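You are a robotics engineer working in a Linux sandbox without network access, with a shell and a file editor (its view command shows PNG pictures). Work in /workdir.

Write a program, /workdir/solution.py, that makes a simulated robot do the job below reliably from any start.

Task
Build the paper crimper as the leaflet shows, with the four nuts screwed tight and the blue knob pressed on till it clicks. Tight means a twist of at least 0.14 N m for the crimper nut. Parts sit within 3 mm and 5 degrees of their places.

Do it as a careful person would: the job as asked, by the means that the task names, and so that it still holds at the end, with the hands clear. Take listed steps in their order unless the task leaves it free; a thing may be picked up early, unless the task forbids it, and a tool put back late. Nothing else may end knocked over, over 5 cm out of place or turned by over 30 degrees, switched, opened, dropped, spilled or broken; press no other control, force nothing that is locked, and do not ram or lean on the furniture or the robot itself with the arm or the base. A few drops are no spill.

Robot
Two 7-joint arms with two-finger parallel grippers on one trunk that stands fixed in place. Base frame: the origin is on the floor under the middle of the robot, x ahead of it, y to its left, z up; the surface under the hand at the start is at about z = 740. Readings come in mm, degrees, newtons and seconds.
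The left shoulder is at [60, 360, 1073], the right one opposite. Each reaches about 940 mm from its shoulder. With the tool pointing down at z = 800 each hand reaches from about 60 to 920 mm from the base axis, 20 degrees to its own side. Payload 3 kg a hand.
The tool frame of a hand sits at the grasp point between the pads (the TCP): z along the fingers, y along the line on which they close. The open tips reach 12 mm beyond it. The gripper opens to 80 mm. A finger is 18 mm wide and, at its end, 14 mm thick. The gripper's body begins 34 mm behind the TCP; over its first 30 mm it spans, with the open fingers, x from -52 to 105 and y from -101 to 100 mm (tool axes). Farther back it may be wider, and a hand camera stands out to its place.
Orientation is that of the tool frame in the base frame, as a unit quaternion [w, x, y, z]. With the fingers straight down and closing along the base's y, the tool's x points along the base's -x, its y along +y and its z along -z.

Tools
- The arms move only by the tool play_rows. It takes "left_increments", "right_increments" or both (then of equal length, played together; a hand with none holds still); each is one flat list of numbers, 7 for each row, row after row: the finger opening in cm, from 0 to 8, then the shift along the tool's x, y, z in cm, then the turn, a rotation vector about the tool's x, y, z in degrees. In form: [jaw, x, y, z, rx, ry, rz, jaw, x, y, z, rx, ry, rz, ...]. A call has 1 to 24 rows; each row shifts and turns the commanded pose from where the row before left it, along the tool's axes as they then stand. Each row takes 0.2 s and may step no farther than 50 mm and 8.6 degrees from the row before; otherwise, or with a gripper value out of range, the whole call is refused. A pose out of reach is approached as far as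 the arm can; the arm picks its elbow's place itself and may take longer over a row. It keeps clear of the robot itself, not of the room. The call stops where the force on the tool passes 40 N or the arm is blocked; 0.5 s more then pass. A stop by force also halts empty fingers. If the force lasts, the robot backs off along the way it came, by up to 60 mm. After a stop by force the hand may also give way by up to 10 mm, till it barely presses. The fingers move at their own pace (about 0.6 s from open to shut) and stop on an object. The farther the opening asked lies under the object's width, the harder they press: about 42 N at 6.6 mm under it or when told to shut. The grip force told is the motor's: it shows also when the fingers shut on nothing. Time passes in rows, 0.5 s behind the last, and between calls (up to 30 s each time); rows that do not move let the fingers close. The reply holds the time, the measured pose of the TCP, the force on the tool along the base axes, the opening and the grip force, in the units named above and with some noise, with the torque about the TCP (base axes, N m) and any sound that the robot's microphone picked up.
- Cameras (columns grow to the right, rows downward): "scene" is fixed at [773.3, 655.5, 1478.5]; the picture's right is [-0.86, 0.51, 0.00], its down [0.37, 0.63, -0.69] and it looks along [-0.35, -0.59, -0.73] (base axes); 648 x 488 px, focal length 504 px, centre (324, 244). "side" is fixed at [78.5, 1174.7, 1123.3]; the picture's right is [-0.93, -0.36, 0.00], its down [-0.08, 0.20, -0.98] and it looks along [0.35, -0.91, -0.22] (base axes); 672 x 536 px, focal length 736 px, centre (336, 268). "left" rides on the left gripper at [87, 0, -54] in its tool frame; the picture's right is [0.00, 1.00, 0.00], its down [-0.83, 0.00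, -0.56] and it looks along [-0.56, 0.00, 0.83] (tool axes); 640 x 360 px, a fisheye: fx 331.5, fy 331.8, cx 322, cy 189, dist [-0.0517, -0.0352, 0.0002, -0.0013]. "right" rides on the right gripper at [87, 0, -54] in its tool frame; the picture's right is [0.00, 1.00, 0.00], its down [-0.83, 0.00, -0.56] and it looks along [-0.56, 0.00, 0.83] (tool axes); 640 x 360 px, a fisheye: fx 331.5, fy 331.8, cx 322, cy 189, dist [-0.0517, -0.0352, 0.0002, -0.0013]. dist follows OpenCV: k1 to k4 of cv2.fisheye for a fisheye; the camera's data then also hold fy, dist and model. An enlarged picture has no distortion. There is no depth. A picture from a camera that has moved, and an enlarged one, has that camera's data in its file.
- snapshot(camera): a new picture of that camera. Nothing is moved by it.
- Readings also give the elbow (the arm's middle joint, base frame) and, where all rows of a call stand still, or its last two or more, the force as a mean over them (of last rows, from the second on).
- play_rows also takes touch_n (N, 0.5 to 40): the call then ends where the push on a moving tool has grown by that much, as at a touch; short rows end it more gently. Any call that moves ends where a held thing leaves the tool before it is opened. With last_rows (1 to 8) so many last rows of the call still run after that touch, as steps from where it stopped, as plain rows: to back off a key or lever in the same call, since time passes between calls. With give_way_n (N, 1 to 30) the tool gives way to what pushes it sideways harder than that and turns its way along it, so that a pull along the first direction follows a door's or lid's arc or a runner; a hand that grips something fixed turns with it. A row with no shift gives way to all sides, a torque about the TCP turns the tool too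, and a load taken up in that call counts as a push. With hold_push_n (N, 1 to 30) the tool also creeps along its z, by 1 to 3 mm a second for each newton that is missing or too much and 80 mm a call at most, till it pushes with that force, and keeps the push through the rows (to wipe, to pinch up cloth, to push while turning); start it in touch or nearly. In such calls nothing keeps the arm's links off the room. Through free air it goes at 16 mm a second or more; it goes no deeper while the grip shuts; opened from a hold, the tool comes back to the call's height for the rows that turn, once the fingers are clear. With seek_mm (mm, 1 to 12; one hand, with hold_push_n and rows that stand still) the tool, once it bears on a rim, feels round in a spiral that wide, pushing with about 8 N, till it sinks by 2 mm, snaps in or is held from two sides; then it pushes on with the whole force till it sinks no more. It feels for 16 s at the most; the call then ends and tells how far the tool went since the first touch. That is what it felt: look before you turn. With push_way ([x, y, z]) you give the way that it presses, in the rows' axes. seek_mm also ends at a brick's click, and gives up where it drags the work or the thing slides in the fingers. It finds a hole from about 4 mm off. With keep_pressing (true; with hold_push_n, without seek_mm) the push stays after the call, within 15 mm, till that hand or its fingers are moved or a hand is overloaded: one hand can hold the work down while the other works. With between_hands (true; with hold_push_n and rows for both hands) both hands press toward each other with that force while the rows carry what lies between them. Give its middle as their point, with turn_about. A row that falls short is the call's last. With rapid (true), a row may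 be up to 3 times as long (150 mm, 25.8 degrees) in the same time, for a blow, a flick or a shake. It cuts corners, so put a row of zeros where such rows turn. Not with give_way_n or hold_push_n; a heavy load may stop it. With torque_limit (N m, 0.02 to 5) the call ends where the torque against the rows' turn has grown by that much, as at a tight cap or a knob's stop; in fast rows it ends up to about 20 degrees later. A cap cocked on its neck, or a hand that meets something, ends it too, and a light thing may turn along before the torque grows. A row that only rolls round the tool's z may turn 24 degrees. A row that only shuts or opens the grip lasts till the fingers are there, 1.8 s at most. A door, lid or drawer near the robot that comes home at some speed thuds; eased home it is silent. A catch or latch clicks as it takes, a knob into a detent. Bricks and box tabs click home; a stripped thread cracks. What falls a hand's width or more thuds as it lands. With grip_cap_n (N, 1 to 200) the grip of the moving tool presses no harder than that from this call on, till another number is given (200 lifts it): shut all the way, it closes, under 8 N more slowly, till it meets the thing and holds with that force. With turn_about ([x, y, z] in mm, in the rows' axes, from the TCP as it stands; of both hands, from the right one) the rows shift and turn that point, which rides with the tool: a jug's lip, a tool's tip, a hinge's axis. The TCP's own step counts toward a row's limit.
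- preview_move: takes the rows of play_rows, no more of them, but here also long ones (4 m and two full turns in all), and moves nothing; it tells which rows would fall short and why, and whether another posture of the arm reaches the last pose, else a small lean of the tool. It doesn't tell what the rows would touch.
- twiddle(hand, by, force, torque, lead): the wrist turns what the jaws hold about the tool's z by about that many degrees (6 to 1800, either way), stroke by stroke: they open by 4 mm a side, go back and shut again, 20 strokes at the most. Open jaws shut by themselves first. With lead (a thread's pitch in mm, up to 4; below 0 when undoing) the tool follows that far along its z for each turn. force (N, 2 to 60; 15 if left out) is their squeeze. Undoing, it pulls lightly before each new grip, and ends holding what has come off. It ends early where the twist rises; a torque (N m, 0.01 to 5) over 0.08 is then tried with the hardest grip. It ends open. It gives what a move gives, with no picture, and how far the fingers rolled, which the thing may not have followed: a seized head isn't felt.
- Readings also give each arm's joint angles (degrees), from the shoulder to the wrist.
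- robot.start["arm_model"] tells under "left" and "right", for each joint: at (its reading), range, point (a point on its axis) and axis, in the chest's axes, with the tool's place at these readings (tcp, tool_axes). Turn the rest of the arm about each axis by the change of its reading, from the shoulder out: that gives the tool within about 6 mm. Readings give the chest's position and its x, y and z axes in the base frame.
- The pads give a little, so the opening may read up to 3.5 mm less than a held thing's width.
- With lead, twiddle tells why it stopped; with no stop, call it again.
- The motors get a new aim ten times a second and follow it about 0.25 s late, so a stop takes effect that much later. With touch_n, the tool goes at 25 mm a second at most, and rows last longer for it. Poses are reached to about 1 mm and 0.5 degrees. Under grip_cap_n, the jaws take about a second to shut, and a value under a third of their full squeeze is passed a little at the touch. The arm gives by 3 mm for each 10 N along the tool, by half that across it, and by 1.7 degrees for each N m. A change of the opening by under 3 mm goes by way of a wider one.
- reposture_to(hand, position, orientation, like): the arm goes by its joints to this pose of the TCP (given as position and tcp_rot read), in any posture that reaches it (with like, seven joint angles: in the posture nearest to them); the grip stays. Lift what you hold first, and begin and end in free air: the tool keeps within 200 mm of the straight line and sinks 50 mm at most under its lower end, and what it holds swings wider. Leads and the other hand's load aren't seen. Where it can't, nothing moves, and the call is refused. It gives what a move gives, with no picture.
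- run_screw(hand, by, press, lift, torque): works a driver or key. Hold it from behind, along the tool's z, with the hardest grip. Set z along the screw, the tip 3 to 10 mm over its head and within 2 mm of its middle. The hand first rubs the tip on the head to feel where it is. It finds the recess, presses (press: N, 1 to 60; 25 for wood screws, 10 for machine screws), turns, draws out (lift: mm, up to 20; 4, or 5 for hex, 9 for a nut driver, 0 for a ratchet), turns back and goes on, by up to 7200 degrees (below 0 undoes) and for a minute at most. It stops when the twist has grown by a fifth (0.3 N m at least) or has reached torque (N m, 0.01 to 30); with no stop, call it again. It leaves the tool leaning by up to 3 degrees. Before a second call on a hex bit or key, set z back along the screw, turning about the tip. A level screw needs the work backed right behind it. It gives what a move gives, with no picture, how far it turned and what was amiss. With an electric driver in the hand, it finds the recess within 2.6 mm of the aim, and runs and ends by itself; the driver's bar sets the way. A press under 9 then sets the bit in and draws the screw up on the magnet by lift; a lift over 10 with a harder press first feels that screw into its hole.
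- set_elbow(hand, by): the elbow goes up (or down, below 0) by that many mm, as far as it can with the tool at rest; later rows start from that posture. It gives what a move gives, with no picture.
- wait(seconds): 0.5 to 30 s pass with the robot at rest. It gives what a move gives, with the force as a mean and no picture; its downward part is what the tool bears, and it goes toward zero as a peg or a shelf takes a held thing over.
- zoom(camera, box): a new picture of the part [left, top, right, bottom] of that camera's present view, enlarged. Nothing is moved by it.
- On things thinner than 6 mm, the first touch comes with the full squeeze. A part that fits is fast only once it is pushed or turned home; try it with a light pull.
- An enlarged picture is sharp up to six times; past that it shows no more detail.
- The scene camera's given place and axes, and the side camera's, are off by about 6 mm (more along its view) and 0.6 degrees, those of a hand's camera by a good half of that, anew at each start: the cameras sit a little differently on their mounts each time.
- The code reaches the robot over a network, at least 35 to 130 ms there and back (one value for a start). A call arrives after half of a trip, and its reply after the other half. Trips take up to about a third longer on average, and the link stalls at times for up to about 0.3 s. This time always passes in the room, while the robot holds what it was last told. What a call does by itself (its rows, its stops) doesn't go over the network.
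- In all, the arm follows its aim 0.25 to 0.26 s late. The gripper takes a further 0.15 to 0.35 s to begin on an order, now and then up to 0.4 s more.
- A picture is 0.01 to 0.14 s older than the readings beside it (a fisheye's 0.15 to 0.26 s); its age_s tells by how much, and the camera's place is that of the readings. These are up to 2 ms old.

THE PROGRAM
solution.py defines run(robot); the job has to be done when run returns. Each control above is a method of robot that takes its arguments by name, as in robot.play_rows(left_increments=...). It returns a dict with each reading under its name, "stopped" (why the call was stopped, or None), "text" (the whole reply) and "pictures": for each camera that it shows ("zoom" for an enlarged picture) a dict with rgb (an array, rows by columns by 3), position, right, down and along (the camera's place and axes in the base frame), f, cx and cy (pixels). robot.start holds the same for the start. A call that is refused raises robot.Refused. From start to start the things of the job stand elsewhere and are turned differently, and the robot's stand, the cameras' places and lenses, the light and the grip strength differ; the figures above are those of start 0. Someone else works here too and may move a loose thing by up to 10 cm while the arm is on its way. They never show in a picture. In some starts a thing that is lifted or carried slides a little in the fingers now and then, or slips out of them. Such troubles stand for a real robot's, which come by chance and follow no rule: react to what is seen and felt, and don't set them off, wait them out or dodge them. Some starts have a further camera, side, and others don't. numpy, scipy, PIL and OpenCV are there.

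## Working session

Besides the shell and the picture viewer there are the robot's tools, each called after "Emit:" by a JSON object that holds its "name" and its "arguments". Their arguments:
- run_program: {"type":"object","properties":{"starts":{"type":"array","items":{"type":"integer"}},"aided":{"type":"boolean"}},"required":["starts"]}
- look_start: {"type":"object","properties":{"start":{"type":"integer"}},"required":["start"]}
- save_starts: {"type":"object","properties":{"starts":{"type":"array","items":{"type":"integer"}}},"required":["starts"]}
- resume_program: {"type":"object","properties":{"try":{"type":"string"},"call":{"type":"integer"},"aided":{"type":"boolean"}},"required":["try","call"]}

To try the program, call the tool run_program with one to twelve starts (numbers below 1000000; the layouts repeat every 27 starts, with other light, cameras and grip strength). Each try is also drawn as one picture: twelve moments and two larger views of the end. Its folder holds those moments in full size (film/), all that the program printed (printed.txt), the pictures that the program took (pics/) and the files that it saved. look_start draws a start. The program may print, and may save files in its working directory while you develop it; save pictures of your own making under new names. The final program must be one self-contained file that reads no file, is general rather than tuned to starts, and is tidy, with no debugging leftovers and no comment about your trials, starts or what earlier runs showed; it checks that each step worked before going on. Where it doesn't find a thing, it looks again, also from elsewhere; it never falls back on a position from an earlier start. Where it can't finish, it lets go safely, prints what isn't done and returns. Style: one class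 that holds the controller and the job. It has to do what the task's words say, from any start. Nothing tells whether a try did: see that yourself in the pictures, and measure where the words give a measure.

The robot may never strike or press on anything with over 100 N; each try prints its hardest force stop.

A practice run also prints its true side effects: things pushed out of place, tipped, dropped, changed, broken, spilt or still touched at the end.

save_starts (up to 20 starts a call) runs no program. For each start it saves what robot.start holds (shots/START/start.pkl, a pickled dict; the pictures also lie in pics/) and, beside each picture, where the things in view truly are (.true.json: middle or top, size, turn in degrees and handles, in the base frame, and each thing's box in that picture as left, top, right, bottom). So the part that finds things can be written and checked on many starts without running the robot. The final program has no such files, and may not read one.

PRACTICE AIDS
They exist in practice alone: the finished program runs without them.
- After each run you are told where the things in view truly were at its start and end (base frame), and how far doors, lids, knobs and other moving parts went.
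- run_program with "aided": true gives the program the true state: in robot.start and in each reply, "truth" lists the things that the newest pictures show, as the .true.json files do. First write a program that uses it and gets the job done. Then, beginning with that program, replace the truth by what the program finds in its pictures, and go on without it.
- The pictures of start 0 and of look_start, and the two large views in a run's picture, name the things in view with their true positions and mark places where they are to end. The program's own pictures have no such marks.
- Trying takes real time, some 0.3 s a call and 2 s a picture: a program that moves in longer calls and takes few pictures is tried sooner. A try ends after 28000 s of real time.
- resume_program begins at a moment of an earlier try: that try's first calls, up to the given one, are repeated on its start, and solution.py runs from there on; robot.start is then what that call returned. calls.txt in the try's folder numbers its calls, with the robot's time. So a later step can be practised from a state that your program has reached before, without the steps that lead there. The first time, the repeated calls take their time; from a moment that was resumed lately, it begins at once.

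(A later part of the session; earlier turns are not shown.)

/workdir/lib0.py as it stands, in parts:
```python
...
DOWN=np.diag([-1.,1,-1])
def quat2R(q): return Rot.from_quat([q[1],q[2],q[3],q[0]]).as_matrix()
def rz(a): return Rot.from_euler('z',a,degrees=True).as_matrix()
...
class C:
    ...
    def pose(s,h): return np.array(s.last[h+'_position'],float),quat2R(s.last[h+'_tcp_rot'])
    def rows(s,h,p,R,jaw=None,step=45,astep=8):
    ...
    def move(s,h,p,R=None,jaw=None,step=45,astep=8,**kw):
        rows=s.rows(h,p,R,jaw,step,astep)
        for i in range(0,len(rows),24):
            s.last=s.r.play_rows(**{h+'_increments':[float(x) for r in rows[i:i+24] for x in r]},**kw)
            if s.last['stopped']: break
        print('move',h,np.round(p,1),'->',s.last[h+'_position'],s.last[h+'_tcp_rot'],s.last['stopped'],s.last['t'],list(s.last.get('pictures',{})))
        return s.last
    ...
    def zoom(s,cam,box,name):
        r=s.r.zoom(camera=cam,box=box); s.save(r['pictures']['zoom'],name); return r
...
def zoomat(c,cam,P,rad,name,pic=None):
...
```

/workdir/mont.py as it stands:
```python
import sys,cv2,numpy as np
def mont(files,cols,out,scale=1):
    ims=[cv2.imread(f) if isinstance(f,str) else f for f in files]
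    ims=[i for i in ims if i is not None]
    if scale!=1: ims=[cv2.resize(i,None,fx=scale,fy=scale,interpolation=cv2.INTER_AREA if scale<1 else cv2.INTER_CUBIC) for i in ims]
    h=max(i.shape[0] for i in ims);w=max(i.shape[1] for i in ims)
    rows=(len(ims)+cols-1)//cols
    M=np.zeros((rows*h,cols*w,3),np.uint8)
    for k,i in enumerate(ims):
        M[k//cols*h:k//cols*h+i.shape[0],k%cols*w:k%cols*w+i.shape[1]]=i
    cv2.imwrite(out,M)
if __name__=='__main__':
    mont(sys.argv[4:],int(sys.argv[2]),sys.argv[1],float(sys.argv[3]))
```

```bash
cd /workdir; python3 - <<'E'
import cv2,numpy as np,pickle
from mont import mont
from lib0 import *
np.set_printoptions(precision=2,suppress=True,linewidth=150)
D='runs/005_start0/'
mont([D+f'left{k}.png' for k in range(8)]+[D+f'g{k}.png' for k in range(4)],4,'v/a.png',0.72)
for D in ('runs/005_start0/','runs/005_start4/'):
  for h,k,r in pickle.load(open(D+'log.pkl','rb')):
    p=pickle.load(open(D+f'{h}{k}.pkl','rb'))
    R=quat2R(r[h+'_tcp_rot']);Rc=np.stack([p['right'],p['down'],p['along']],1)
    M=R.T@Rc
    if k==0: M0=M
    print(h,k,R.T@(p['position']-r[h+'_position']),Rot.from_matrix(M0.T@M).as_rotvec(degrees=True),r[h+'_position'],r[h+'_joint angles'])
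E
```

```text
left 0 [ 86.2   1.4 -54. ] [-0. -0.  0.] [523.0, -78.6, 957.7] [22.5, 23.9, 23.1, 105.4, -11.5, 53.0, 50.8]
left 1 [ 86.69   1.46 -54.44] [ 0.03 -0.04  0.09] [582.2, -79.8, 955.6] [21.1, 51.6, 24.2, 59.5, 0.0, 94.9, 40.4]
left 2 [ 86.22   1.63 -54.38] [ 0.02 -0.03 -0.07] [508.4, -80.3, 1035.3] [20.0, 21.8, 26.1, 95.7, -2.1, 71.6, 45.7]
left 3 [ 85.47   0.68 -54.86] [ 0.05 -0.04 -0.02] [545.1, -83.8, 959.9] [24.8, 26.5, 17.6, 100.4, 2.6, 54.4, 89.3]
left 4 [ 85.53  -0.56 -54.49] [-0.01 -0.04 -0.02] [547.9, -94.2, 978.7] [59.4, 23.7, -19.9, 103.4, 20.5, 48.9, 118.8]
left 5 [ 87.67   1.57 -54.36] [ 0.06 -0.01  0.01] [545.2, -76.0, 960.8] [42.0, 30.0, 0.3, 90.7, -1.3, 69.4, -7.3]
left 6 [ 88.36   0.35 -53.81] [ 0.07 -0.    0.02] [547.7, -65.9, 978.7] [41.0, 26.0, 2.4, 95.0, -9.0, 66.1, -42.4]
left 7 [ 85.87   1.42 -54.23] [-0.03 -0.05  0.1 ] [485.5, -79.7, 943.2] [60.6, 15.8, -13.3, 122.6, -22.9, 30.3, 66.5]
right 0 [ 85.5  -0.2 -54.5] [ 0. -0.  0.] [522.0, -78.6, 959.2] [18.3, 7.3, 13.2, 127.3, -2.3, 45.6, 32.9]
right 1 [ 85.99   0.07 -54.83] [-0.01  0.04  0.05] [582.0, -80.8, 953.0] [14.0, 31.8, 12.4, 89.8, 6.4, 86.0, 24.5]
right 2 [ 85.69   0.1  -54.77] [ 0.01 -0.    0.05] [511.4, -79.1, 1034.0] [16.4, 4.3, 14.2, 117.5, 4.4, 67.1, 28.6]
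right 3 [ 86.05  -0.83 -54.36] [ 0.02 -0.05  0.03] [544.7, -85.1, 962.4] [15.2, 14.3, 16.1, 115.5, -8.0, 60.6, -14.5]
right 4 [ 87.03  -1.22 -54.34] [ 0.02 -0.03  0.01] [547.3, -93.3, 979.2] [12.7, 10.6, 18.9, 118.8, -14.3, 57.3, -50.1]
right 5 [ 86.1    0.78 -54.84] [ 0.02  0.01 -0.02] [543.3, -75.8, 960.6] [19.4, 11.1, 9.0, 121.3, 10.2, 50.3, 71.3]
right 6 [ 86.83   1.02 -54.37] [-0.03 -0.06 -0.03] [548.7, -66.8, 979.5] [22.9, 8.0, 6.4, 124.2, 11.4, 43.6, 111.1]
right 7 [ 85.2   -0.21 -54.17] [ 0.07 -0.    0.  ] [485.8, -78.5, 942.9] [24.5, 0.6, 8.5, 144.1, -30.9, 21.0, 60.9]
left 0 [ 85.8  -1.3 -54.3] [0. 0. 0.] [522.1, -78.0, 958.3] [21.5, 23.9, 24.2, 105.6, -12.0, 53.1, 51.1]
left 1 [ 86.6   -0.98 -54.49] [ 0.03 -0.1   0.06] [583.2, -79.8, 955.5] [20.7, 52.0, 25.1, 59.2, -0.7, 95.0, 40.7]
left 2 [ 86.01  -1.11 -54.41] [0.03 0.02 0.05] [510.4, -80.7, 1034.4] [19.2, 22.3, 27.0, 95.3, -2.6, 71.7, 46.2]
left 3 [ 87.26  -1.38 -54.36] [ 0.19 -0.04 -0.09] [544.0, -82.4, 961.4] [23.7, 26.2, 18.7, 100.8, 2.4, 54.3, 89.0]
left 4 [ 88.    -0.78 -54.06] [ 0.18 -0.06 -0.01] [547.0, -94.3, 978.4] [60.7, 23.9, -21.3, 103.4, 21.2, 49.3, 118.4]
left 5 [ 85.68  -0.29 -54.26] [-0.03  0.07  0.13] [544.7, -75.9, 960.6] [45.2, 29.9, -3.5, 91.0, 0.5, 69.1, -7.8]
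left 6 [ 84.98   0.71 -54.69] [0.07 0.06 0.08] [547.9, -65.8, 979.6] [41.9, 25.9, 1.3, 95.0, -8.8, 66.1, -43.1]
left 7 [ 85.53  -1.1  -53.97] [ 0.03  0.03 -0.02] [486.3, -79.7, 943.6] [61.5, 15.9, -14.4, 122.4, -21.6, 30.4, 65.8]
right 0 [ 87.6  -0.8 -54.2] [0. 0. 0.] [522.2, -78.9, 959.7] [14.8, 7.4, 16.7, 127.3, -3.0, 45.6, 33.4]
right 1 [ 87.81  -0.5  -53.78] [-0.06 -0.06  0.07] [580.7, -79.5, 955.3] [11.6, 32.0, 15.7, 89.8, 4.9, 86.1, 25.5]
right 2 [ 87.8   -0.43 -54.61] [ 0.01 -0.04 -0.03] [511.0, -80.5, 1033.2] [13.0, 4.3, 17.6, 117.6, 4.1, 67.0, 28.9]
right 3 [ 87.73   0.26 -54.5 ] [ 0.09 -0.07 -0.04] [542.6, -84.2, 960.9] [12.2, 14.5, 19.4, 115.7, -8.8, 60.6, -13.9]
right 4 [ 87.42   1.03 -54.24] [ 0.15 -0.09 -0.02] [547.1, -93.4, 979.8] [9.7, 10.7, 22.1, 118.9, -15.3, 57.4, -49.3]
right 5 [ 86.96  -1.11 -54.42] [-0.02  0.05 -0.01] [544.2, -76.8, 961.7] [16.8, 11.2, 11.6, 121.3, 9.7, 50.3, 71.8]
right 6 [ 86.25  -0.98 -54.54] [-0.05  0.05  0.05] [548.8, -64.6, 978.9] [20.5, 8.3, 9.0, 124.1, 11.5, 43.4, 111.3]
right 7 [ 86.95  -0.59 -54.8 ] [ 0.05 -0.08 -0.01] [485.2, -80.1, 942.6] [22.2, 0.5, 10.8, 144.2, -31.6, 21.4, 61.1]
```

View /workdir/v/a.png

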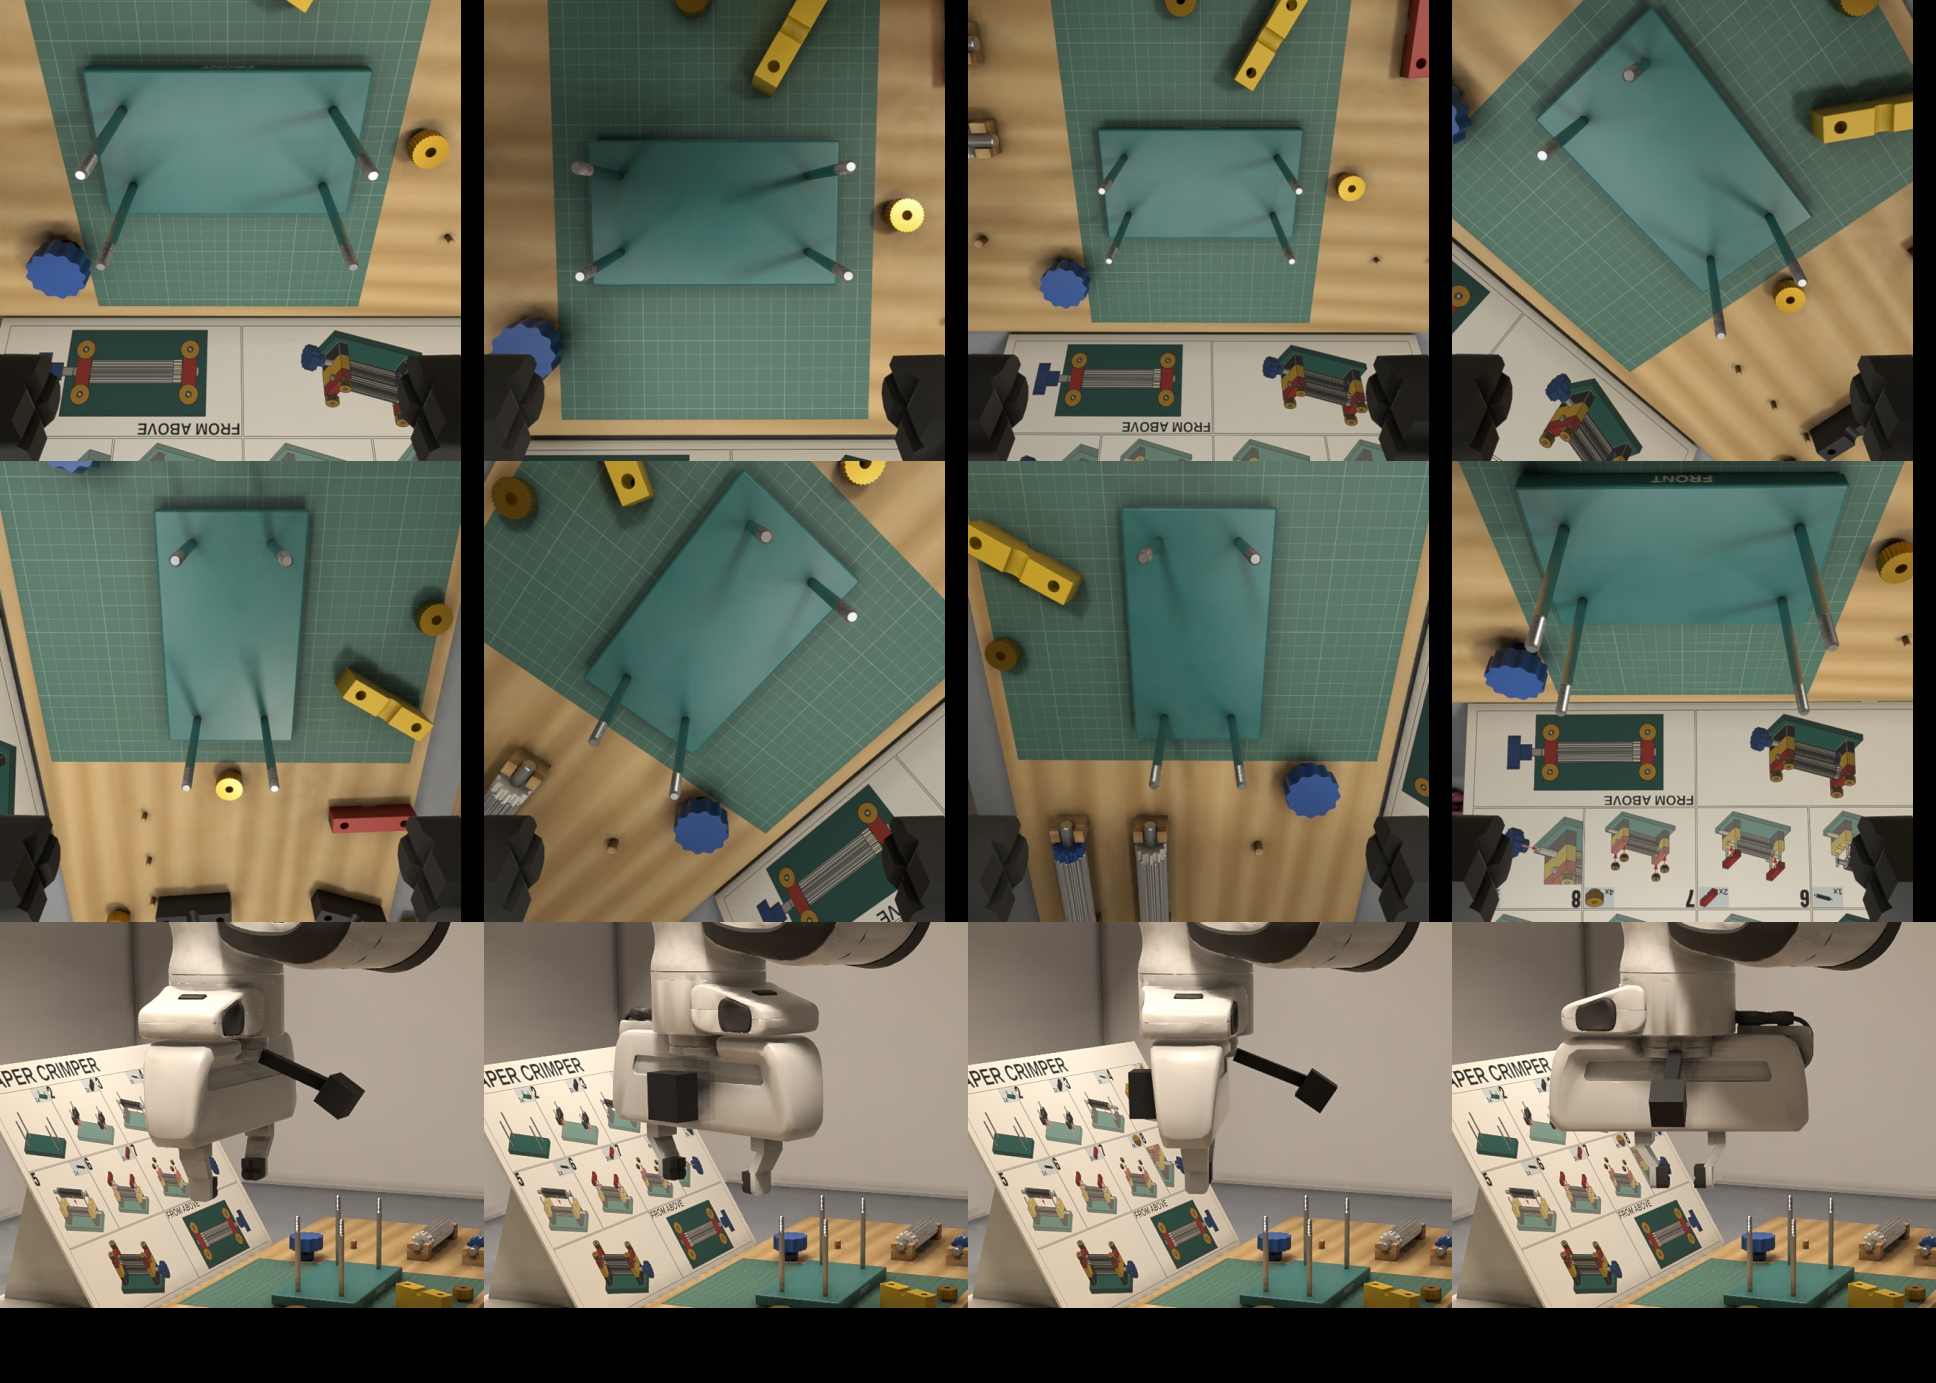

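```bash
cd /workdir; cat > vis0.py <<'E'
import numpy as np, cv2, pickle
from scipy.spatial.transform import Rotation as Rot
def T4(R=np.eye(3),p=(0,0,0)):
    T=np.eye(4);T[:3,:3]=R;T[:3,3]=p;return T
def exp6(v): return T4(Rot.from_rotvec(v[3:6],degrees=True).as_matrix(),v[:3])
def ap(T,P): return P@T[:3,:3].T+T[:3,3]
inv=np.linalg.inv
class View:
    def __init__(s,pic):
        s.rgb=pic['rgb'];s.f,s.c=pic['f'],np.array([pic['cx'],pic['cy']])
        R=np.stack([pic['right'],pic['down'],pic['along']],1);u,_,vt=np.linalg.svd(R)
        s.T=T4(u@vt,pic['position'])
        l=np.log(cv2.GaussianBlur(s.rgb.astype(np.float32),(0,0),0.8)+20)
        r,g,b=l[...,0],l[...,1],l[...,2]
        s.F=np.dstack([(r+g+b)/3,1.5*(r-g),1.0*((r+g)/2-b)])
    def px(s,Pc): return s.c+s.f*Pc[...,:2]/Pc[...,2:]-OFF
    def search(s,uv,n,reach):
        k=np.arange(-reach-1,reach+1.01,0.5);t=n[:,::-1]*[1,-1]
        prof=0
        for a in (-1.2,0,1.2):
            q=((uv+a*t)[:,None]+k[None,:,None]*n[:,None]).astype(np.float32)
            prof=prof+cv2.remap(s.F,q[...,0],q[...,1],cv2.INTER_LINEAR,borderMode=cv2.BORDER_REPLICATE)/3
        g=np.linalg.norm(prof[:,2:]-prof[:,:-2],axis=2);k=k[1:-1]
        m=g[:,1:-1];peak=(m>=g[:,2:])&(m>g[:,:-2])
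        sc=np.where(peak,np.sqrt(m)*np.exp(-0.5*(k[1:-1]/reach)**2),0)
        i=sc.argmax(1)+1;r=np.arange(len(uv))
        a,b,c=g[r,i-1],g[r,i],g[r,i+1]
        d=k[i]+0.5*np.clip(0.5*(a-c)/np.minimum(a-2*b+c,-1e-6),-1,1)
        ok=(sc.max(1)>0)&(uv>2).all(1)&(uv<np.array(s.rgb.shape[1::-1])-3).all(1)
        return d,b*ok
OFF=0.5
def line(a,b,n):
    a,b=np.array(a,float),np.array(b,float);t=(np.arange(n)+.5)/n
    return a+t[:,None]*(b-a),np.tile((b-a)/np.linalg.norm(b-a),(n,1))
def circ(c,r,n,a0=0,a1=2*np.pi):
    a=a0+(a1-a0)*(np.arange(n)+.5)/n
    return np.array(c)+r*np.stack([np.cos(a),np.sin(a),0*a],1),np.stack([-np.sin(a),np.cos(a),0*a],1)
E
cat > cal0.py <<'E'
from vis0 import *
import vis0
from lib0 import quat2R
from mont import mont
from scipy.optimize import least_squares
np.set_printoptions(precision=2,suppress=True,linewidth=170)
def model(eye,g):
    sx,sy,top,r,rt=g
    out=[]
    for x in(-sx,sx):
        for y in(-sy,sy):
            out.append(circ([x,y,top],rt,16))
            d=eye[:2]-[x,y];d=d/np.linalg.norm(d);t=np.array([-d[1],d[0]])
            for sg in(-1,1):
                q=np.array([x,y])+sg*r*t
                out.append(line([*q,top-17],[*q,top-2],8))
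    return np.vstack([o[0] for o in out]),np.vstack([o[1] for o in out])
for D,b in (('runs/005_start0/',(548,-80)),('runs/005_start4/',(548,-80))):
  log=pickle.load(open(D+'log.pkl','rb'))
  for h in('left','right'):
   for src in('cam','tcp'):
    V=[View(pickle.load(open(D+f'{h}{k}.pkl','rb'))) for k in range(8)]
    if src=='tcp':
        for v,(hh,k,r) in zip(V,[l for l in log if l[0]==h]):
            v.T[:3,3]=np.array(r[h+'_position'])+v.T[:3,:3]@(np.array([[0,1,0],[-.8267,0,-.5627],[-.5627,0,.8267]])@[87,0,-54.3])
    # first: find bright/grey tips by coarse shift search per view
    x=np.r_[np.zeros(6),b[0],b[1],749,0,0,0,25,62,98,2.9,2.0]
    def geo(x,v):
        M=inv(v.T@exp6(x[:6]))@exp6(x[6:12]);P,Tn=model(inv(M)[:3,3],x[12:]);uv=v.px(ap(M,P));t=v.px(ap(M,P+0.1*Tn))-uv
        t/=np.linalg.norm(t,axis=1)[:,None];return uv,t[:,::-1]*[1,-1]
    for it,reach in enumerate([0,6,4,3,2,2,2]):
        obs=[]
        for v in V:
            uv,n=geo(x,v)
            if reach==0:
                best=None
                for dx in range(-24,25,2):
                    for dy in range(-24,25,2):
                        d,s=v.search(uv+[dx,dy],n,1);sc=np.minimum(s,.15).sum()
                        if best is None or sc>best[0]:best=(sc,dx,dy)
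                uv=uv+best[1:]
            d,s=v.search(uv,n,reach or 3);obs.append((uv+d[:,None]*n,n,np.minimum(s/.08,1)))
        def res(x):
            return np.concatenate([w*((geo(x,v)[0]-q)*n).sum(1) for v,(q,n,w) in zip(V,obs)]+[(x[8:9]-749)*.01,(x[14:15]-98)*100,x[9:11]*100,(x[12:14]-[25,62])*(10 if it<3 else 0)])
        x=least_squares(res,x,loss='cauchy',f_scale=.5).x
    r=res(x)[:-6].reshape(8,-1)
    print(D,h,src,'eye',x[:6],'base',x[6:12],'geo',x[12:],'med',np.median(abs(r),1))
    if h=='left' and src=='cam':
        ims=[]
        for v in V:
            uv,n=geo(x,v);im=cv2.resize(v.rgb[:,:,::-1],None,fx=4,fy=4,interpolation=cv2.INTER_CUBIC)
            for p in uv: cv2.circle(im,tuple(int(a) for a in np.round((p+.5)*4-.5)),1,(0,0,255),-1)
            for j in range(4):
                c=((uv[j*32:j*32+16].mean(0))*4).astype(int);ims.append(cv2.getRectSubPix(im,(200,200),(float(c[0]),float(c[1]))))
        mont(ims,8,'v/a.png')
E
time python3 cal0.py
```

```text
runs/005_start0/ left cam eye [ 0.59  1.21  8.72 -0.37 -0.11  0.27] base [548.53 -78.3  742.09   0.    -0.    -0.35] geo [24.72 61.23 98.    2.86  3.04] med [0.34 0.32 0.23 0.24 0.29 0.25 0.32 0.22]
runs/005_start0/ left tcp eye [ 0.12  0.26 10.12 -0.56  0.   -0.25] base [548.   -79.88 741.62  -0.     0.     0.12] geo [24.6  61.04 98.    2.85  3.05] med [0.29 0.34 0.24 0.27 0.3  0.32 0.38 0.29]
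runs/005_start0/ right cam eye [-0.21 -3.76 -3.86 -0.12  0.16  0.55] base [549.3  -79.76 750.13  -0.    -0.    -0.14] geo [24.94 61.86 98.    2.91  2.09] med [0.19 0.24 0.2  0.26 0.24 0.22 0.33 0.37]
runs/005_start0/ right tcp eye [-0.65 -3.68 -3.46 -0.07  0.26  0.21] base [548.16 -79.72 749.28  -0.    -0.     0.22] geo [24.98 61.96 98.    2.93  2.09] med [0.27 0.31 0.17 0.38 0.44 0.19 0.28 0.44]
runs/005_start4/ left cam eye [-2.9  -1.99 -7.18 -0.1  -0.07 -0.54] base [548.98 -82.05 749.94  -0.34  -0.     0.77] geo [25.02 62.06 98.    2.94  2.02] med [0.23 0.21 0.14 0.2  0.26 0.12 0.36 0.39]
runs/005_start4/ left tcp eye [-3.08 -2.84 -6.43 -0.19 -0.01  0.06] base [548.19 -80.27 748.53  -0.     0.     0.25] geo [25.12 62.21 98.    2.93  2.03] med [0.38 0.36 0.11 0.14 0.15 0.27 0.48 0.21]
runs/005_start4/ right cam eye [ 1.22 -2.86 -3.59 -0.15 -0.22 -0.15] base [547.42 -80.96 750.17  -0.    -0.     0.41] geo [25.08 62.12 98.    2.91  2.09] med [0.21 0.36 0.18 0.2  0.32 0.26 0.35 0.4 ]
runs/005_start4/ right tcp eye [ 0.8  -2.89 -2.86 -0.13 -0.1  -0.45] base [548.26 -80.6  749.37  -0.18  -0.     0.72] geo [25.08 62.11 98.    2.9   2.08] med [0.28 0.37 0.22 0.23 0.23 0.24 0.32 0.47]
real	2m17.178s
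user	3m6.778s
sys	0m0.710s
```

View /workdir/v/a.png

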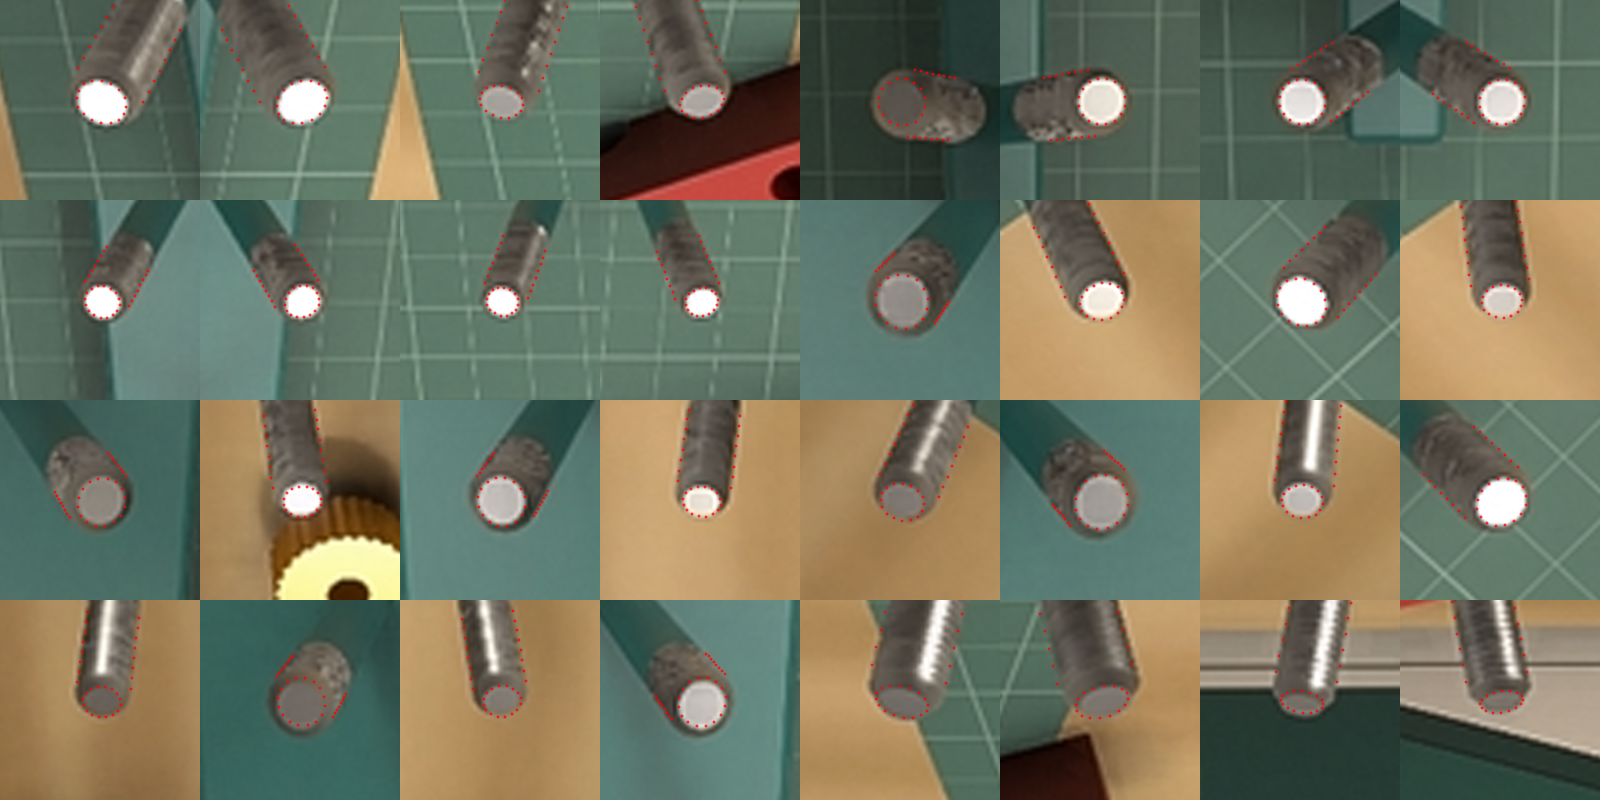

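```bash
cd /workdir; sed -i 's/^        print(.move.,h.*$/        L("move",h,np.round(p,1),"->",s.last[h+"_position"],s.last["stopped"],s.last["t"])/' lib0.py; sed -i 's/^DOWN=.*/&\n_f=open("log.txt","w")\ndef L(*a): print(*a,file=_f,flush=True)/' lib0.py
cat lib0.py > solution.py; cat >> solution.py <<'E'
def run(robot):
    c=C(robot)
    h='left'
    c.move('right',[400,-480,1030],DOWN)
    def raw(rows,**kw):
        c.last=robot.play_rows(left_increments=[float(x) for r in rows for x in r],**kw)
        r=c.last
        L(rows[0],len(rows),r['left_position'],r['left_tcp_rot'],r['left_force'],r['left_finger_gap'],r['t'],r['stopped'])
    raw([[8,0,0,0,0,0,0]])
    raw([[8,0,-4,2,0,0,0]]*5)
    raw([[8,0,0,0,0,0,0]])
    raw([[8,0,0,0,0,0,0]]*3)
    raw([[8,0,0,0,0,0,0]])
    for i in range(4): raw([[8,0.03,0,0,0,0,0]])
    for i in range(4): raw([[8,-0.03,0,0,0,0,0]])
    for i in range(3): raw([[8,0,0.1,0,0,0,0]])
    for i in range(3): raw([[8,0,-0.1,0,0,0,0]])
    for i in range(3): raw([[8,0,0,0.1,0,0,0]])
    raw([[8,0,0,0.3,0,0,0]]*10)
    raw([[8,0,0,0,0,0,0]]*3)
    raw([[8,0,0,-0.3,0,0,0]]*10)
    raw([[8,0,0,0,0,0,0]]*3)
    raw([[8,0,0,0,0,0,8]]*10)
    raw([[8,0,0,0,0,0,0]]*3)
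    raw([[8,0,0,0,0,0,-8]]*10)
    raw([[8,0,0,0,0,0,0]]*3)
    for i in range(4): c.move(h,[498,80,860],DOWN,jaw=0)
    c.move(h,[498,75,860],DOWN)
    c.move(h,[498,75,800],DOWN)
    c.move(h,[473,60,800],DOWN)
    c.move(h,[473,60,766],DOWN)
    raw([[0,0,0,0.1,0,0,0]]*0+[[0,0,0,0,0,0,0]])
    c.move(h,[473,60,860],DOWN)
    L(c.last['text'])
    L([t for t in robot.snapshot(camera='scene')['truth'] if 'base' in t['name']])
E
python3 - <<'E'
s=open('/workdir/solution.py').read()
a=s.index("    for i in range(4): c.move(h,[498,80,860]")
s=s[:a]+'''    for i in range(4): c.move(h,[460,85,860],DOWN,jaw=0)
    c.move(h,[460,85,766],DOWN,step=10)
    raw([[0,0,-0.2,0,0,0,0]]*20,touch_n=30)
    L(c.last['text'])
    L([t for t in robot.snapshot(camera='scene')['truth'] if 'base' in t['name']])
    c.move(h,[460,85,766],DOWN,step=10)
    c.move(h,[460,85,900],DOWN)
'''
open('/workdir/solution.py','w').write(s)
E
```

```text
(no output)
```

Emit:
{"name": "run_program", "arguments": {"starts": [2], "aided": true}}

```text
start 2: the program ran to its end; ended at 51 s after 40 calls; force stops 2, the hardest at 52 N; side effects: none; picture: runs/006_start2/film.png
truly, at the start (base frame, mm): lower bearing middle [586.0, 166.0, 761.0], turned -118.0 degrees; lower bearing middle [440.0, 434.0, 752.0], turned 101.0 degrees; drive roller middle [388.0, -278.0, 768.0], turned -177.0 degrees; middle bearing middle [538.0, 439.0, 753.0], turned -118.0 degrees; middle bearing middle [607.0, 373.0, 753.0], turned -83.0 degrees; top roller middle [458.0, -265.0, 768.0], turned -179.0 degrees; bearing cap middle [370.0, 218.0, 757.0], turned 139.0 degrees; bearing cap middle [450.0, 177.0, 757.0], turned 167.0 degrees; crimper nut middle [500.0, 80.0, 756.0], turned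 -100.0 degrees; crimper nut middle [736.0, 233.0, 747.0], turned 1.0 degrees; crimper nut middle [628.0, -17.0, 756.0], turned 95.0 degrees; crimper nut middle [343.0, 27.0, 756.0], turned -137.0 degrees; winding knob middle [415.0, -72.0, 764.0], turned 85.0 degrees; crimper base middle [498.0, -30.0, 798.0], turned -90.0 degrees; paper crimper leaflet middle [758.0, -30.0, 873.0], turned -90.0 degrees; paper crimper board middle [498.0, -30.0, 755.0], turned -90.0 degrees
truly, at the end (base frame, mm): lower bearing middle [586.0, 166.0, 761.0], turned -118.0 degrees; lower bearing middle [440.0, 434.0, 752.0], turned 101.0 degrees; drive roller middle [388.0, -278.0, 768.0], turned -177.0 degrees; middle bearing middle [538.0, 439.0, 753.0], turned -118.0 degrees; middle bearing middle [607.0, 373.0, 753.0], turned -83.0 degrees; top roller middle [458.0, -265.0, 768.0], turned -179.0 degrees; bearing cap middle [370.0, 218.0, 757.0], turned 139.0 degrees; bearing cap middle [450.0, 177.0, 757.0], turned 167.0 degrees; crimper nut middle [500.0, 80.0, 756.0], turned -100.0 degrees; crimper nut middle [736.0, 233.0, 747.0], turned 1.0 degrees; crimper nut middle [628.0, -17.0, 756.0], turned 95.0 degrees; crimper nut middle [343.0, 27.0, 756.0], turned -137.0 degrees; winding knob middle [415.0, -72.0, 764.0], turned 85.0 degrees; crimper base middle [499.0, -30.0, 798.0], turned -90.0 degrees; paper crimper board middle [498.0, -30.0, 755.0], turned -90.0 degrees; paper crimper leaflet middle [758.0, -30.0, 873.0], turned -90.0 degrees
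```

```bash
cd /workdir; cat $(ls -d runs/* | tail -1)/log.txt
```

```text
move right [ 400 -480 1030] -> [400.5, -479.2, 1031.1] None 3.8
[8, 0, 0, 0, 0, 0, 0] 1 [485.2, 382.2, 1053.2] [0.0, 0.0, 1.0, 0.0] [-0.5, -0.4, 0.1] 79.8 4.6 None
[8, 0, -4, 2, 0, 0, 0] 5 [485.0, 184.0, 953.5] [0.0, 0.0, 1.0, 0.0] [-0.5, -0.7, -1.0] 79.8 6.9 None
[8, 0, 0, 0, 0, 0, 0] 1 [485.1, 182.8, 953.4] [0.0, 0.0, 1.0, 0.0] [0.2, -0.3, 0.7] 79.8 8.4 None
[8, 0, 0, 0, 0, 0, 0] 3 [485.0, 182.8, 953.3] [0.0, 0.0, 1.0, 0.0] [-0.2, -0.2, -0.1] 79.8 9.6 None
[8, 0, 0, 0, 0, 0, 0] 1 [485.1, 182.8, 953.3] [0.0, 0.0, 1.0, 0.0] [0.5, -0.4, -0.4] 79.8 10.4 None
[8, 0.03, 0, 0, 0, 0, 0] 1 [485.1, 182.8, 953.3] [0.0, 0.0, 1.0, 0.0] [1.1, -0.2, 0.2] 79.8 11.1 None
[8, 0.03, 0, 0, 0, 0, 0] 1 [485.0, 182.8, 953.3] [0.0, 0.0, 1.0, 0.0] [-0.4, 0.2, -0.5] 79.8 11.9 None
[8, 0.03, 0, 0, 0, 0, 0] 1 [484.6, 182.8, 953.2] [0.0, 0.0, 1.0, 0.0] [-0.3, 0.0, -0.3] 79.8 12.7 None
[8, 0.03, 0, 0, 0, 0, 0] 1 [484.6, 183.0, 953.3] [0.0, 0.0, 1.0, 0.0] [-0.3, -0.7, -0.5] 79.8 13.5 None
[8, -0.03, 0, 0, 0, 0, 0] 1 [484.6, 183.0, 953.3] [0.0, 0.0, 1.0, 0.0] [0.0, -0.6, 0.5] 79.8 14.2 None
[8, -0.03, 0, 0, 0, 0, 0] 1 [484.6, 183.0, 953.3] [0.0, 0.0, 1.0, 0.0] [-0.4, 1.0, -0.3] 79.8 15.0 None
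[8, -0.03, 0, 0, 0, 0, 0] 1 [485.1, 182.3, 953.4] [0.0, 0.0, 1.0, 0.0] [0.2, 0.1, -0.2] 79.8 15.8 None
[8, -0.03, 0, 0, 0, 0, 0] 1 [485.1, 182.3, 953.2] [0.0, 0.0, 1.0, 0.0] [-0.4, -0.3, -0.7] 79.8 16.5 None
[8, 0, 0.1, 0, 0, 0, 0] 1 [485.0, 183.6, 953.2] [0.0, 0.0, 1.0, 0.0] [0.0, 0.3, 0.4] 79.8 17.3 None
[8, 0, 0.1, 0, 0, 0, 0] 1 [485.1, 183.6, 953.3] [0.0, 0.0, 1.0, 0.0] [0.5, 0.3, -0.1] 79.8 18.1 None
[8, 0, 0.1, 0, 0, 0, 0] 1 [485.2, 184.8, 953.2] [0.0, 0.0, 1.0, 0.0] [0.7, -0.3, 0.5] 79.8 18.9 None
[8, 0, -0.1, 0, 0, 0, 0] 1 [485.2, 184.8, 953.3] [0.0, 0.0, 1.0, 0.0] [-0.5, -0.8, 0.4] 79.8 19.6 None
[8, 0, -0.1, 0, 0, 0, 0] 1 [485.0, 183.4, 953.4] [0.0, 0.0, 1.0, 0.0] [-0.3, -0.6, 0.3] 79.8 20.4 None
[8, 0, -0.1, 0, 0, 0, 0] 1 [485.0, 182.1, 953.1] [0.0, 0.0, 1.0, 0.0] [-0.4, -0.7, -0.6] 79.8 21.2 None
[8, 0, 0, 0.1, 0, 0, 0] 1 [484.9, 182.0, 952.4] [0.0, 0.0, 1.0, 0.0] [0.2, 0.3, 0.2] 79.8 21.9 None
[8, 0, 0, 0.1, 0, 0, 0] 1 [485.1, 182.1, 951.1] [0.0, 0.0, 1.0, 0.0] [0.3, 0.4, 0.4] 79.8 22.7 None
[8, 0, 0, 0.1, 0, 0, 0] 1 [484.9, 182.1, 950.0] [0.0, 0.0, 1.0, 0.0] [0.2, 0.6, 0.1] 79.8 23.5 None
[8, 0, 0, 0.3, 0, 0, 0] 10 [485.1, 182.3, 919.7] [0.0, 0.0, 1.0, 0.0] [0.5, -0.6, -0.2] 79.8 26.1 None
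[8, 0, 0, 0, 0, 0, 0] 3 [485.0, 182.2, 919.9] [0.0, 0.0, 1.0, 0.0] [0.4, -0.6, -0.9] 79.8 27.2 None
[8, 0, 0, -0.3, 0, 0, 0] 10 [484.7, 181.9, 950.6] [0.0, 0.0, 1.0, 0.0] [-0.3, -0.5, -0.3] 79.8 29.8 None
[8, 0, 0, 0, 0, 0, 0] 3 [484.6, 181.9, 950.3] [0.0, 0.0, 1.0, 0.0] [0.1, 0.7, 0.0] 79.8 31.0 None
[8, 0, 0, 0, 0, 0, 8] 10 [485.1, 181.9, 950.5] [-0.001, 0.645, 0.764, -0.001] [-0.5, -0.6, -0.9] 79.8 33.5 None
[8, 0, 0, 0, 0, 0, 0] 3 [485.1, 181.9, 950.5] [-0.001, 0.643, 0.766, -0.001] [-0.2, -0.1, 0.1] 79.8 34.7 None
[8, 0, 0, 0, 0, 0, -8] 10 [484.8, 182.2, 950.5] [0.0, 0.0, 1.0, 0.0] [-1.1, -0.5, 0.3] 79.8 37.3 None
[8, 0, 0, 0, 0, 0, 0] 3 [484.8, 182.2, 950.5] [0.0, 0.002, 1.0, 0.0] [-0.2, -0.6, 0.1] 79.8 38.5 None
move left [460  85 860] -> [460.9, 84.6, 858.3] None 39.8
move left [460  85 860] -> [460.1, 85.5, 861.2] None 40.6
move left [460  85 860] -> [459.4, 84.9, 859.7] None 41.4
move left [460  85 860] -> [460.3, 85.3, 860.7] None 42.1
move left [460  85 766] -> [460.7, 84.4, 812.8] stopped in row 7 (left hand): the force on the tool passed its limit at 40 N (the readings are from after the stop); the commanded pose is now the measured one 44.0
[0, 0, -0.2, 0, 0, 0, 0] 20 [460.3, 45.0, 813.3] [-0.003, 0.0, 1.0, -0.001] [-2.5, 1.6, 0.6] 0.0 48.6 None
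t: 48.6
left_position: [460.3, 45.0, 813.3]
left_tcp_rot: [-0.003, 0.0, 1.0, -0.001]
left_force: [-2.5, 1.6, 0.6]
left_wrist_torque: [-0.06, -0.09, -0.02]
left_finger_gap: 0.0
left_grasp_force: 0.0
left_joint angles: [20.0, 22.2, 16.5, 134.6, -14.0, 25.0, 48.1]
left_elbow: [235.7, 271.0, 1338.9]
right_position: [400.3, -478.4, 1030.9]
right_tcp_rot: [0.0, 0.0, 1.0, 0.0]
right_force: [0.0, -0.6, -1.1]
right_wrist_torque: [0.0, 0.02, 0.04]
right_finger_gap: 80.0
right_grasp_force: 0.1
right_joint angles: [3.9, -33.2, -22.7, 154.8, -14.6, 57.2, -7.4]
right_elbow: [-46.8, -397.4, 1376.8]
left joints allow a turn about the tool's z of: [290.0, -120.0]
chest position: [-0.1, 0.1, 1073.0]
chest axes: [[1.0, 0.0, 0.0001], [0.0, 1.0, 0.0], [-0.0001, 0.0, 1.0]]
stops so far: 1, the hardest at 40 N
[{'name': 'crimper base', 'centre': [498.0, -30.0, 798.0], 'size': [164.0, 96.0, 98.0], 'yaw': -90.0, 'tilt': 0, 'foot_top_z': [749.0, 847.0]}]
move left [460  85 766] -> [462.2, 49.3, 812.5] stopped in row 4 (left hand): the force on the tool passed its limit at 52 N (the readings are from after the stop); the commanded pose is now the measured one 50.0
move left [460  85 900] -> [460.3, 83.5, 899.2] None 51.1
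```

```bash
cd /workdir; cat > lib1.py <<'E'
class D(C):
    def __init__(s,robot):
        super().__init__(robot); s.cmd={h:s.pose(h) for h in('left','right')}
    def call(s,name,h,**kw):
        s.last=getattr(s.r,name)(**kw)
        t=s.last['text']
        extra=[l for l in t.split('\n') if not l.startswith(('left_','right_','chest','t:','left joints','right joints','stops so'))]
        r=s.last
        L('   ',name,r['t'],r[h+'_position'],r[h+'_tcp_rot'],'F',r[h+'_force'],'M',r[h+'_wrist_torque'],'gap',r[h+'_finger_gap'],r[h+'_grasp_force'],extra or '')
        return r
    def move(s,h,p=None,R=None,jaw=None,step=45,astep=8,hold=0,**kw):
        p0,R0=s.cmd[h]
        if jaw is not None: s.jaw[h]=jaw
        if R is None: R=R0
        p=np.array(p0 if p is None else p,float)
        rv=Rot.from_matrix(R0.T@R).as_rotvec(degrees=True)
        n=int(max(1,np.ceil(np.linalg.norm(p-p0)/step),np.ceil(np.linalg.norm(rv)/astep)))
        rows=[];Rc=R0
        for i in range(n):
            rows.append([s.jaw[h]/10,*(Rc.T@((p-p0)/n)/10),*(rv/n)])
            Rc=Rc@Rot.from_rotvec(rv/n,degrees=True).as_matrix()
        rows+=[[s.jaw[h]/10,0,0,0,0,0,0]]*hold
        L('move',h,np.round(p,1),kw or '')
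        s.cmd[h]=(p,R)
        for i in range(0,len(rows),24):
            r=s.call('play_rows',h,**{h+'_increments':[float(x) for r in rows[i:i+24] for x in r]},**kw)
            if r['stopped'] or 'hold_push_n' in kw or 'give_way_n' in kw: s.cmd[h]=s.pose(h)
            if r['stopped']: break
        return s.last
    def truth(s,name,cam='scene'):
        t=[(t['centre'],t['yaw'],t['tilt']) for t in s.r.snapshot(camera=cam)['truth'] if name in t['name']]
        L('TRUTH',name,t); return t
def nearest_yaw(a,lo,hi,per=180):
    while a>hi:a-=per
    while a<lo:a+=per
    return a
E
cat lib0.py lib1.py > solution.py; cat >> solution.py <<'E'
def run(robot):
    c=D(robot)
    T=robot.start['truth']
    get=lambda n:[t for t in T if t['name']==n]
    bx,by,_=get('crimper base')[0]['centre']
    def bearing(t,side,seat,name):
        h='left';x,y,z=t['centre'];H=t['size'][2];top=z+H/2
        R=rz(nearest_yaw(t['yaw']+90,-90,90))@DOWN
        c.move(h,[x,y,900],R,jaw=40)
        c.move(h,[x,y,top+20],hold=1)
        c.move(h,[x,y,top+1],step=10,hold=1)
        c.move(h,jaw=0,hold=3)
        c.move(h,[x,y,900])
        c.move(h,[bx,by+62*side,900],DOWN)
        c.move(h,[bx,by+62*side,847+H+5],hold=2)
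        c.zoom(h,[202,120,442,360],name)
        zoomat(c,'side',[bx,by+62*side,850],60,name+'s')
        c.move(h,[bx,by+62*side,max(seat+H+1,815)],step=4,touch_n=8)
        c.move(h,jaw=35,hold=3)
        c.move(h,[bx,by+62*side,900])
        c.truth(t['name'])
    def roller(t,seat,name):
        h='right';x,y,z=t['centre'];y=by-235
        R=rz(90)@DOWN
        c.move(h,[x,y,900],R,jaw=50)
        c.move(h,[x,y,800],hold=1)
        c.move(h,[x,y,z+2],step=10,hold=1)
        c.move(h,jaw=0,hold=3)
        c.move(h,[x,y,900],step=20)
        c.move(h,[bx,by,900])
        c.move(h,[bx,by,860],hold=2)
        c.zoom(h,[202,120,442,360],name)
        zoomat(c,'side',[bx,by,850],100,name+'s')
        c.move(h,[bx,by,seat],step=4,touch_n=6)
        c.move(h,jaw=40,hold=3)
        c.move(h,[bx,by,920])
        c.truth(t['name'])
        c.move(h,[400,-400,1000],DOWN)
    c.move('right',[400,-400,1000],DOWN)
    away=lambda:c.move('left',[450,350,1000],DOWN)
    for t,s in zip(get('lower bearing'),(1,-1)): bearing(t,s,761,f'low{s}')
    away();roller(get('drive roller')[0],785,'dr')
    for t,s in zip(get('middle bearing'),(1,-1)): bearing(t,s,785,f'mid{s}')
    away();roller(get('top roller')[0],812,'tr')
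    for t,s in zip(get('bearing cap'),(1,-1)): bearing(t,s,812,f'cap{s}')
    away()
    zoomat(c,'side',[bx,by,810],100,'end')
E
```

```text
(no output)
```

Emit:
{"name": "run_program", "arguments": {"starts": [2], "aided": true}}

```text
start 2: the program ran to its end; ended at 173 s after 120 calls; force stops 0; side effects: none; picture: runs/007_start2/film.png
truly, at the start (base frame, mm): lower bearing middle [586.0, 166.0, 761.0], turned -118.0 degrees; lower bearing middle [440.0, 434.0, 752.0], turned 101.0 degrees; drive roller middle [388.0, -278.0, 768.0], turned -177.0 degrees; middle bearing middle [538.0, 439.0, 753.0], turned -118.0 degrees; middle bearing middle [607.0, 373.0, 753.0], turned -83.0 degrees; top roller middle [458.0, -265.0, 768.0], turned -179.0 degrees; bearing cap middle [370.0, 218.0, 757.0], turned 139.0 degrees; bearing cap middle [450.0, 177.0, 757.0], turned 167.0 degrees; crimper nut middle [500.0, 80.0, 756.0], turned -100.0 degrees; crimper nut middle [736.0, 233.0, 747.0], turned 1.0 degrees; crimper nut middle [628.0, -17.0, 756.0], turned 95.0 degrees; crimper nut middle [343.0, 27.0, 756.0], turned -137.0 degrees; winding knob middle [415.0, -72.0, 764.0], turned 85.0 degrees; crimper base middle [498.0, -30.0, 798.0], turned -90.0 degrees; paper crimper leaflet middle [758.0, -30.0, 873.0], turned -90.0 degrees; paper crimper board middle [498.0, -30.0, 755.0], turned -90.0 degrees
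truly, at the end (base frame, mm): lower bearing middle [497.0, 32.0, 775.0], turned -90.0 degrees; lower bearing middle [498.0, -92.0, 775.0], turned 90.0 degrees; drive roller middle [498.0, -43.0, 787.0], turned 0.0 degrees; middle bearing middle [498.0, 32.0, 800.0], turned -90.0 degrees; middle bearing middle [498.0, -92.0, 800.0], turned -90.0 degrees; top roller middle [499.0, -30.0, 814.0], turned 180.0 degrees; bearing cap middle [498.0, 32.0, 822.0], turned 90.0 degrees; bearing cap middle [499.0, -92.0, 822.0], turned 90.0 degrees; crimper nut middle [500.0, 80.0, 756.0], turned -100.0 degrees; crimper nut middle [736.0, 233.0, 747.0], turned 1.0 degrees; crimper nut middle [628.0, -17.0, 756.0], turned 95.0 degrees; crimper nut middle [343.0, 27.0, 756.0], turned -137.0 degrees; winding knob middle [415.0, -72.0, 764.0], turned 85.0 degrees
low1s [214, 195, 290, 271] 7.05 times; it has an f, cx and cy of its own 4190.5
low-1s [184, 159, 254, 229] 7.66 times; it has an f, cx and cy of its own 4549.6
drs [174, 152, 296, 274] 4.39 times; it has an f, cx and cy of its own 2610.4
mid1s [214, 195, 290, 271] 7.05 times; it has an f, cx and cy of its own 4190.5
mid-1s [184, 159, 254, 229] 7.66 times; it has an f, cx and cy of its own 4549.6
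trs [174, 152, 296, 274] 4.39 times; it has an f, cx and cy of its own 2610.4
cap1s [214, 195, 290, 271] 7.05 times; it has an f, cx and cy of its own 4190.5
cap-1s [184, 159, 254, 229] 7.66 times; it has an f, cx and cy of its own 4549.6
end [178, 173, 297, 292] 4.50 times; it has an f, cx and cy of its own 2676.3
```

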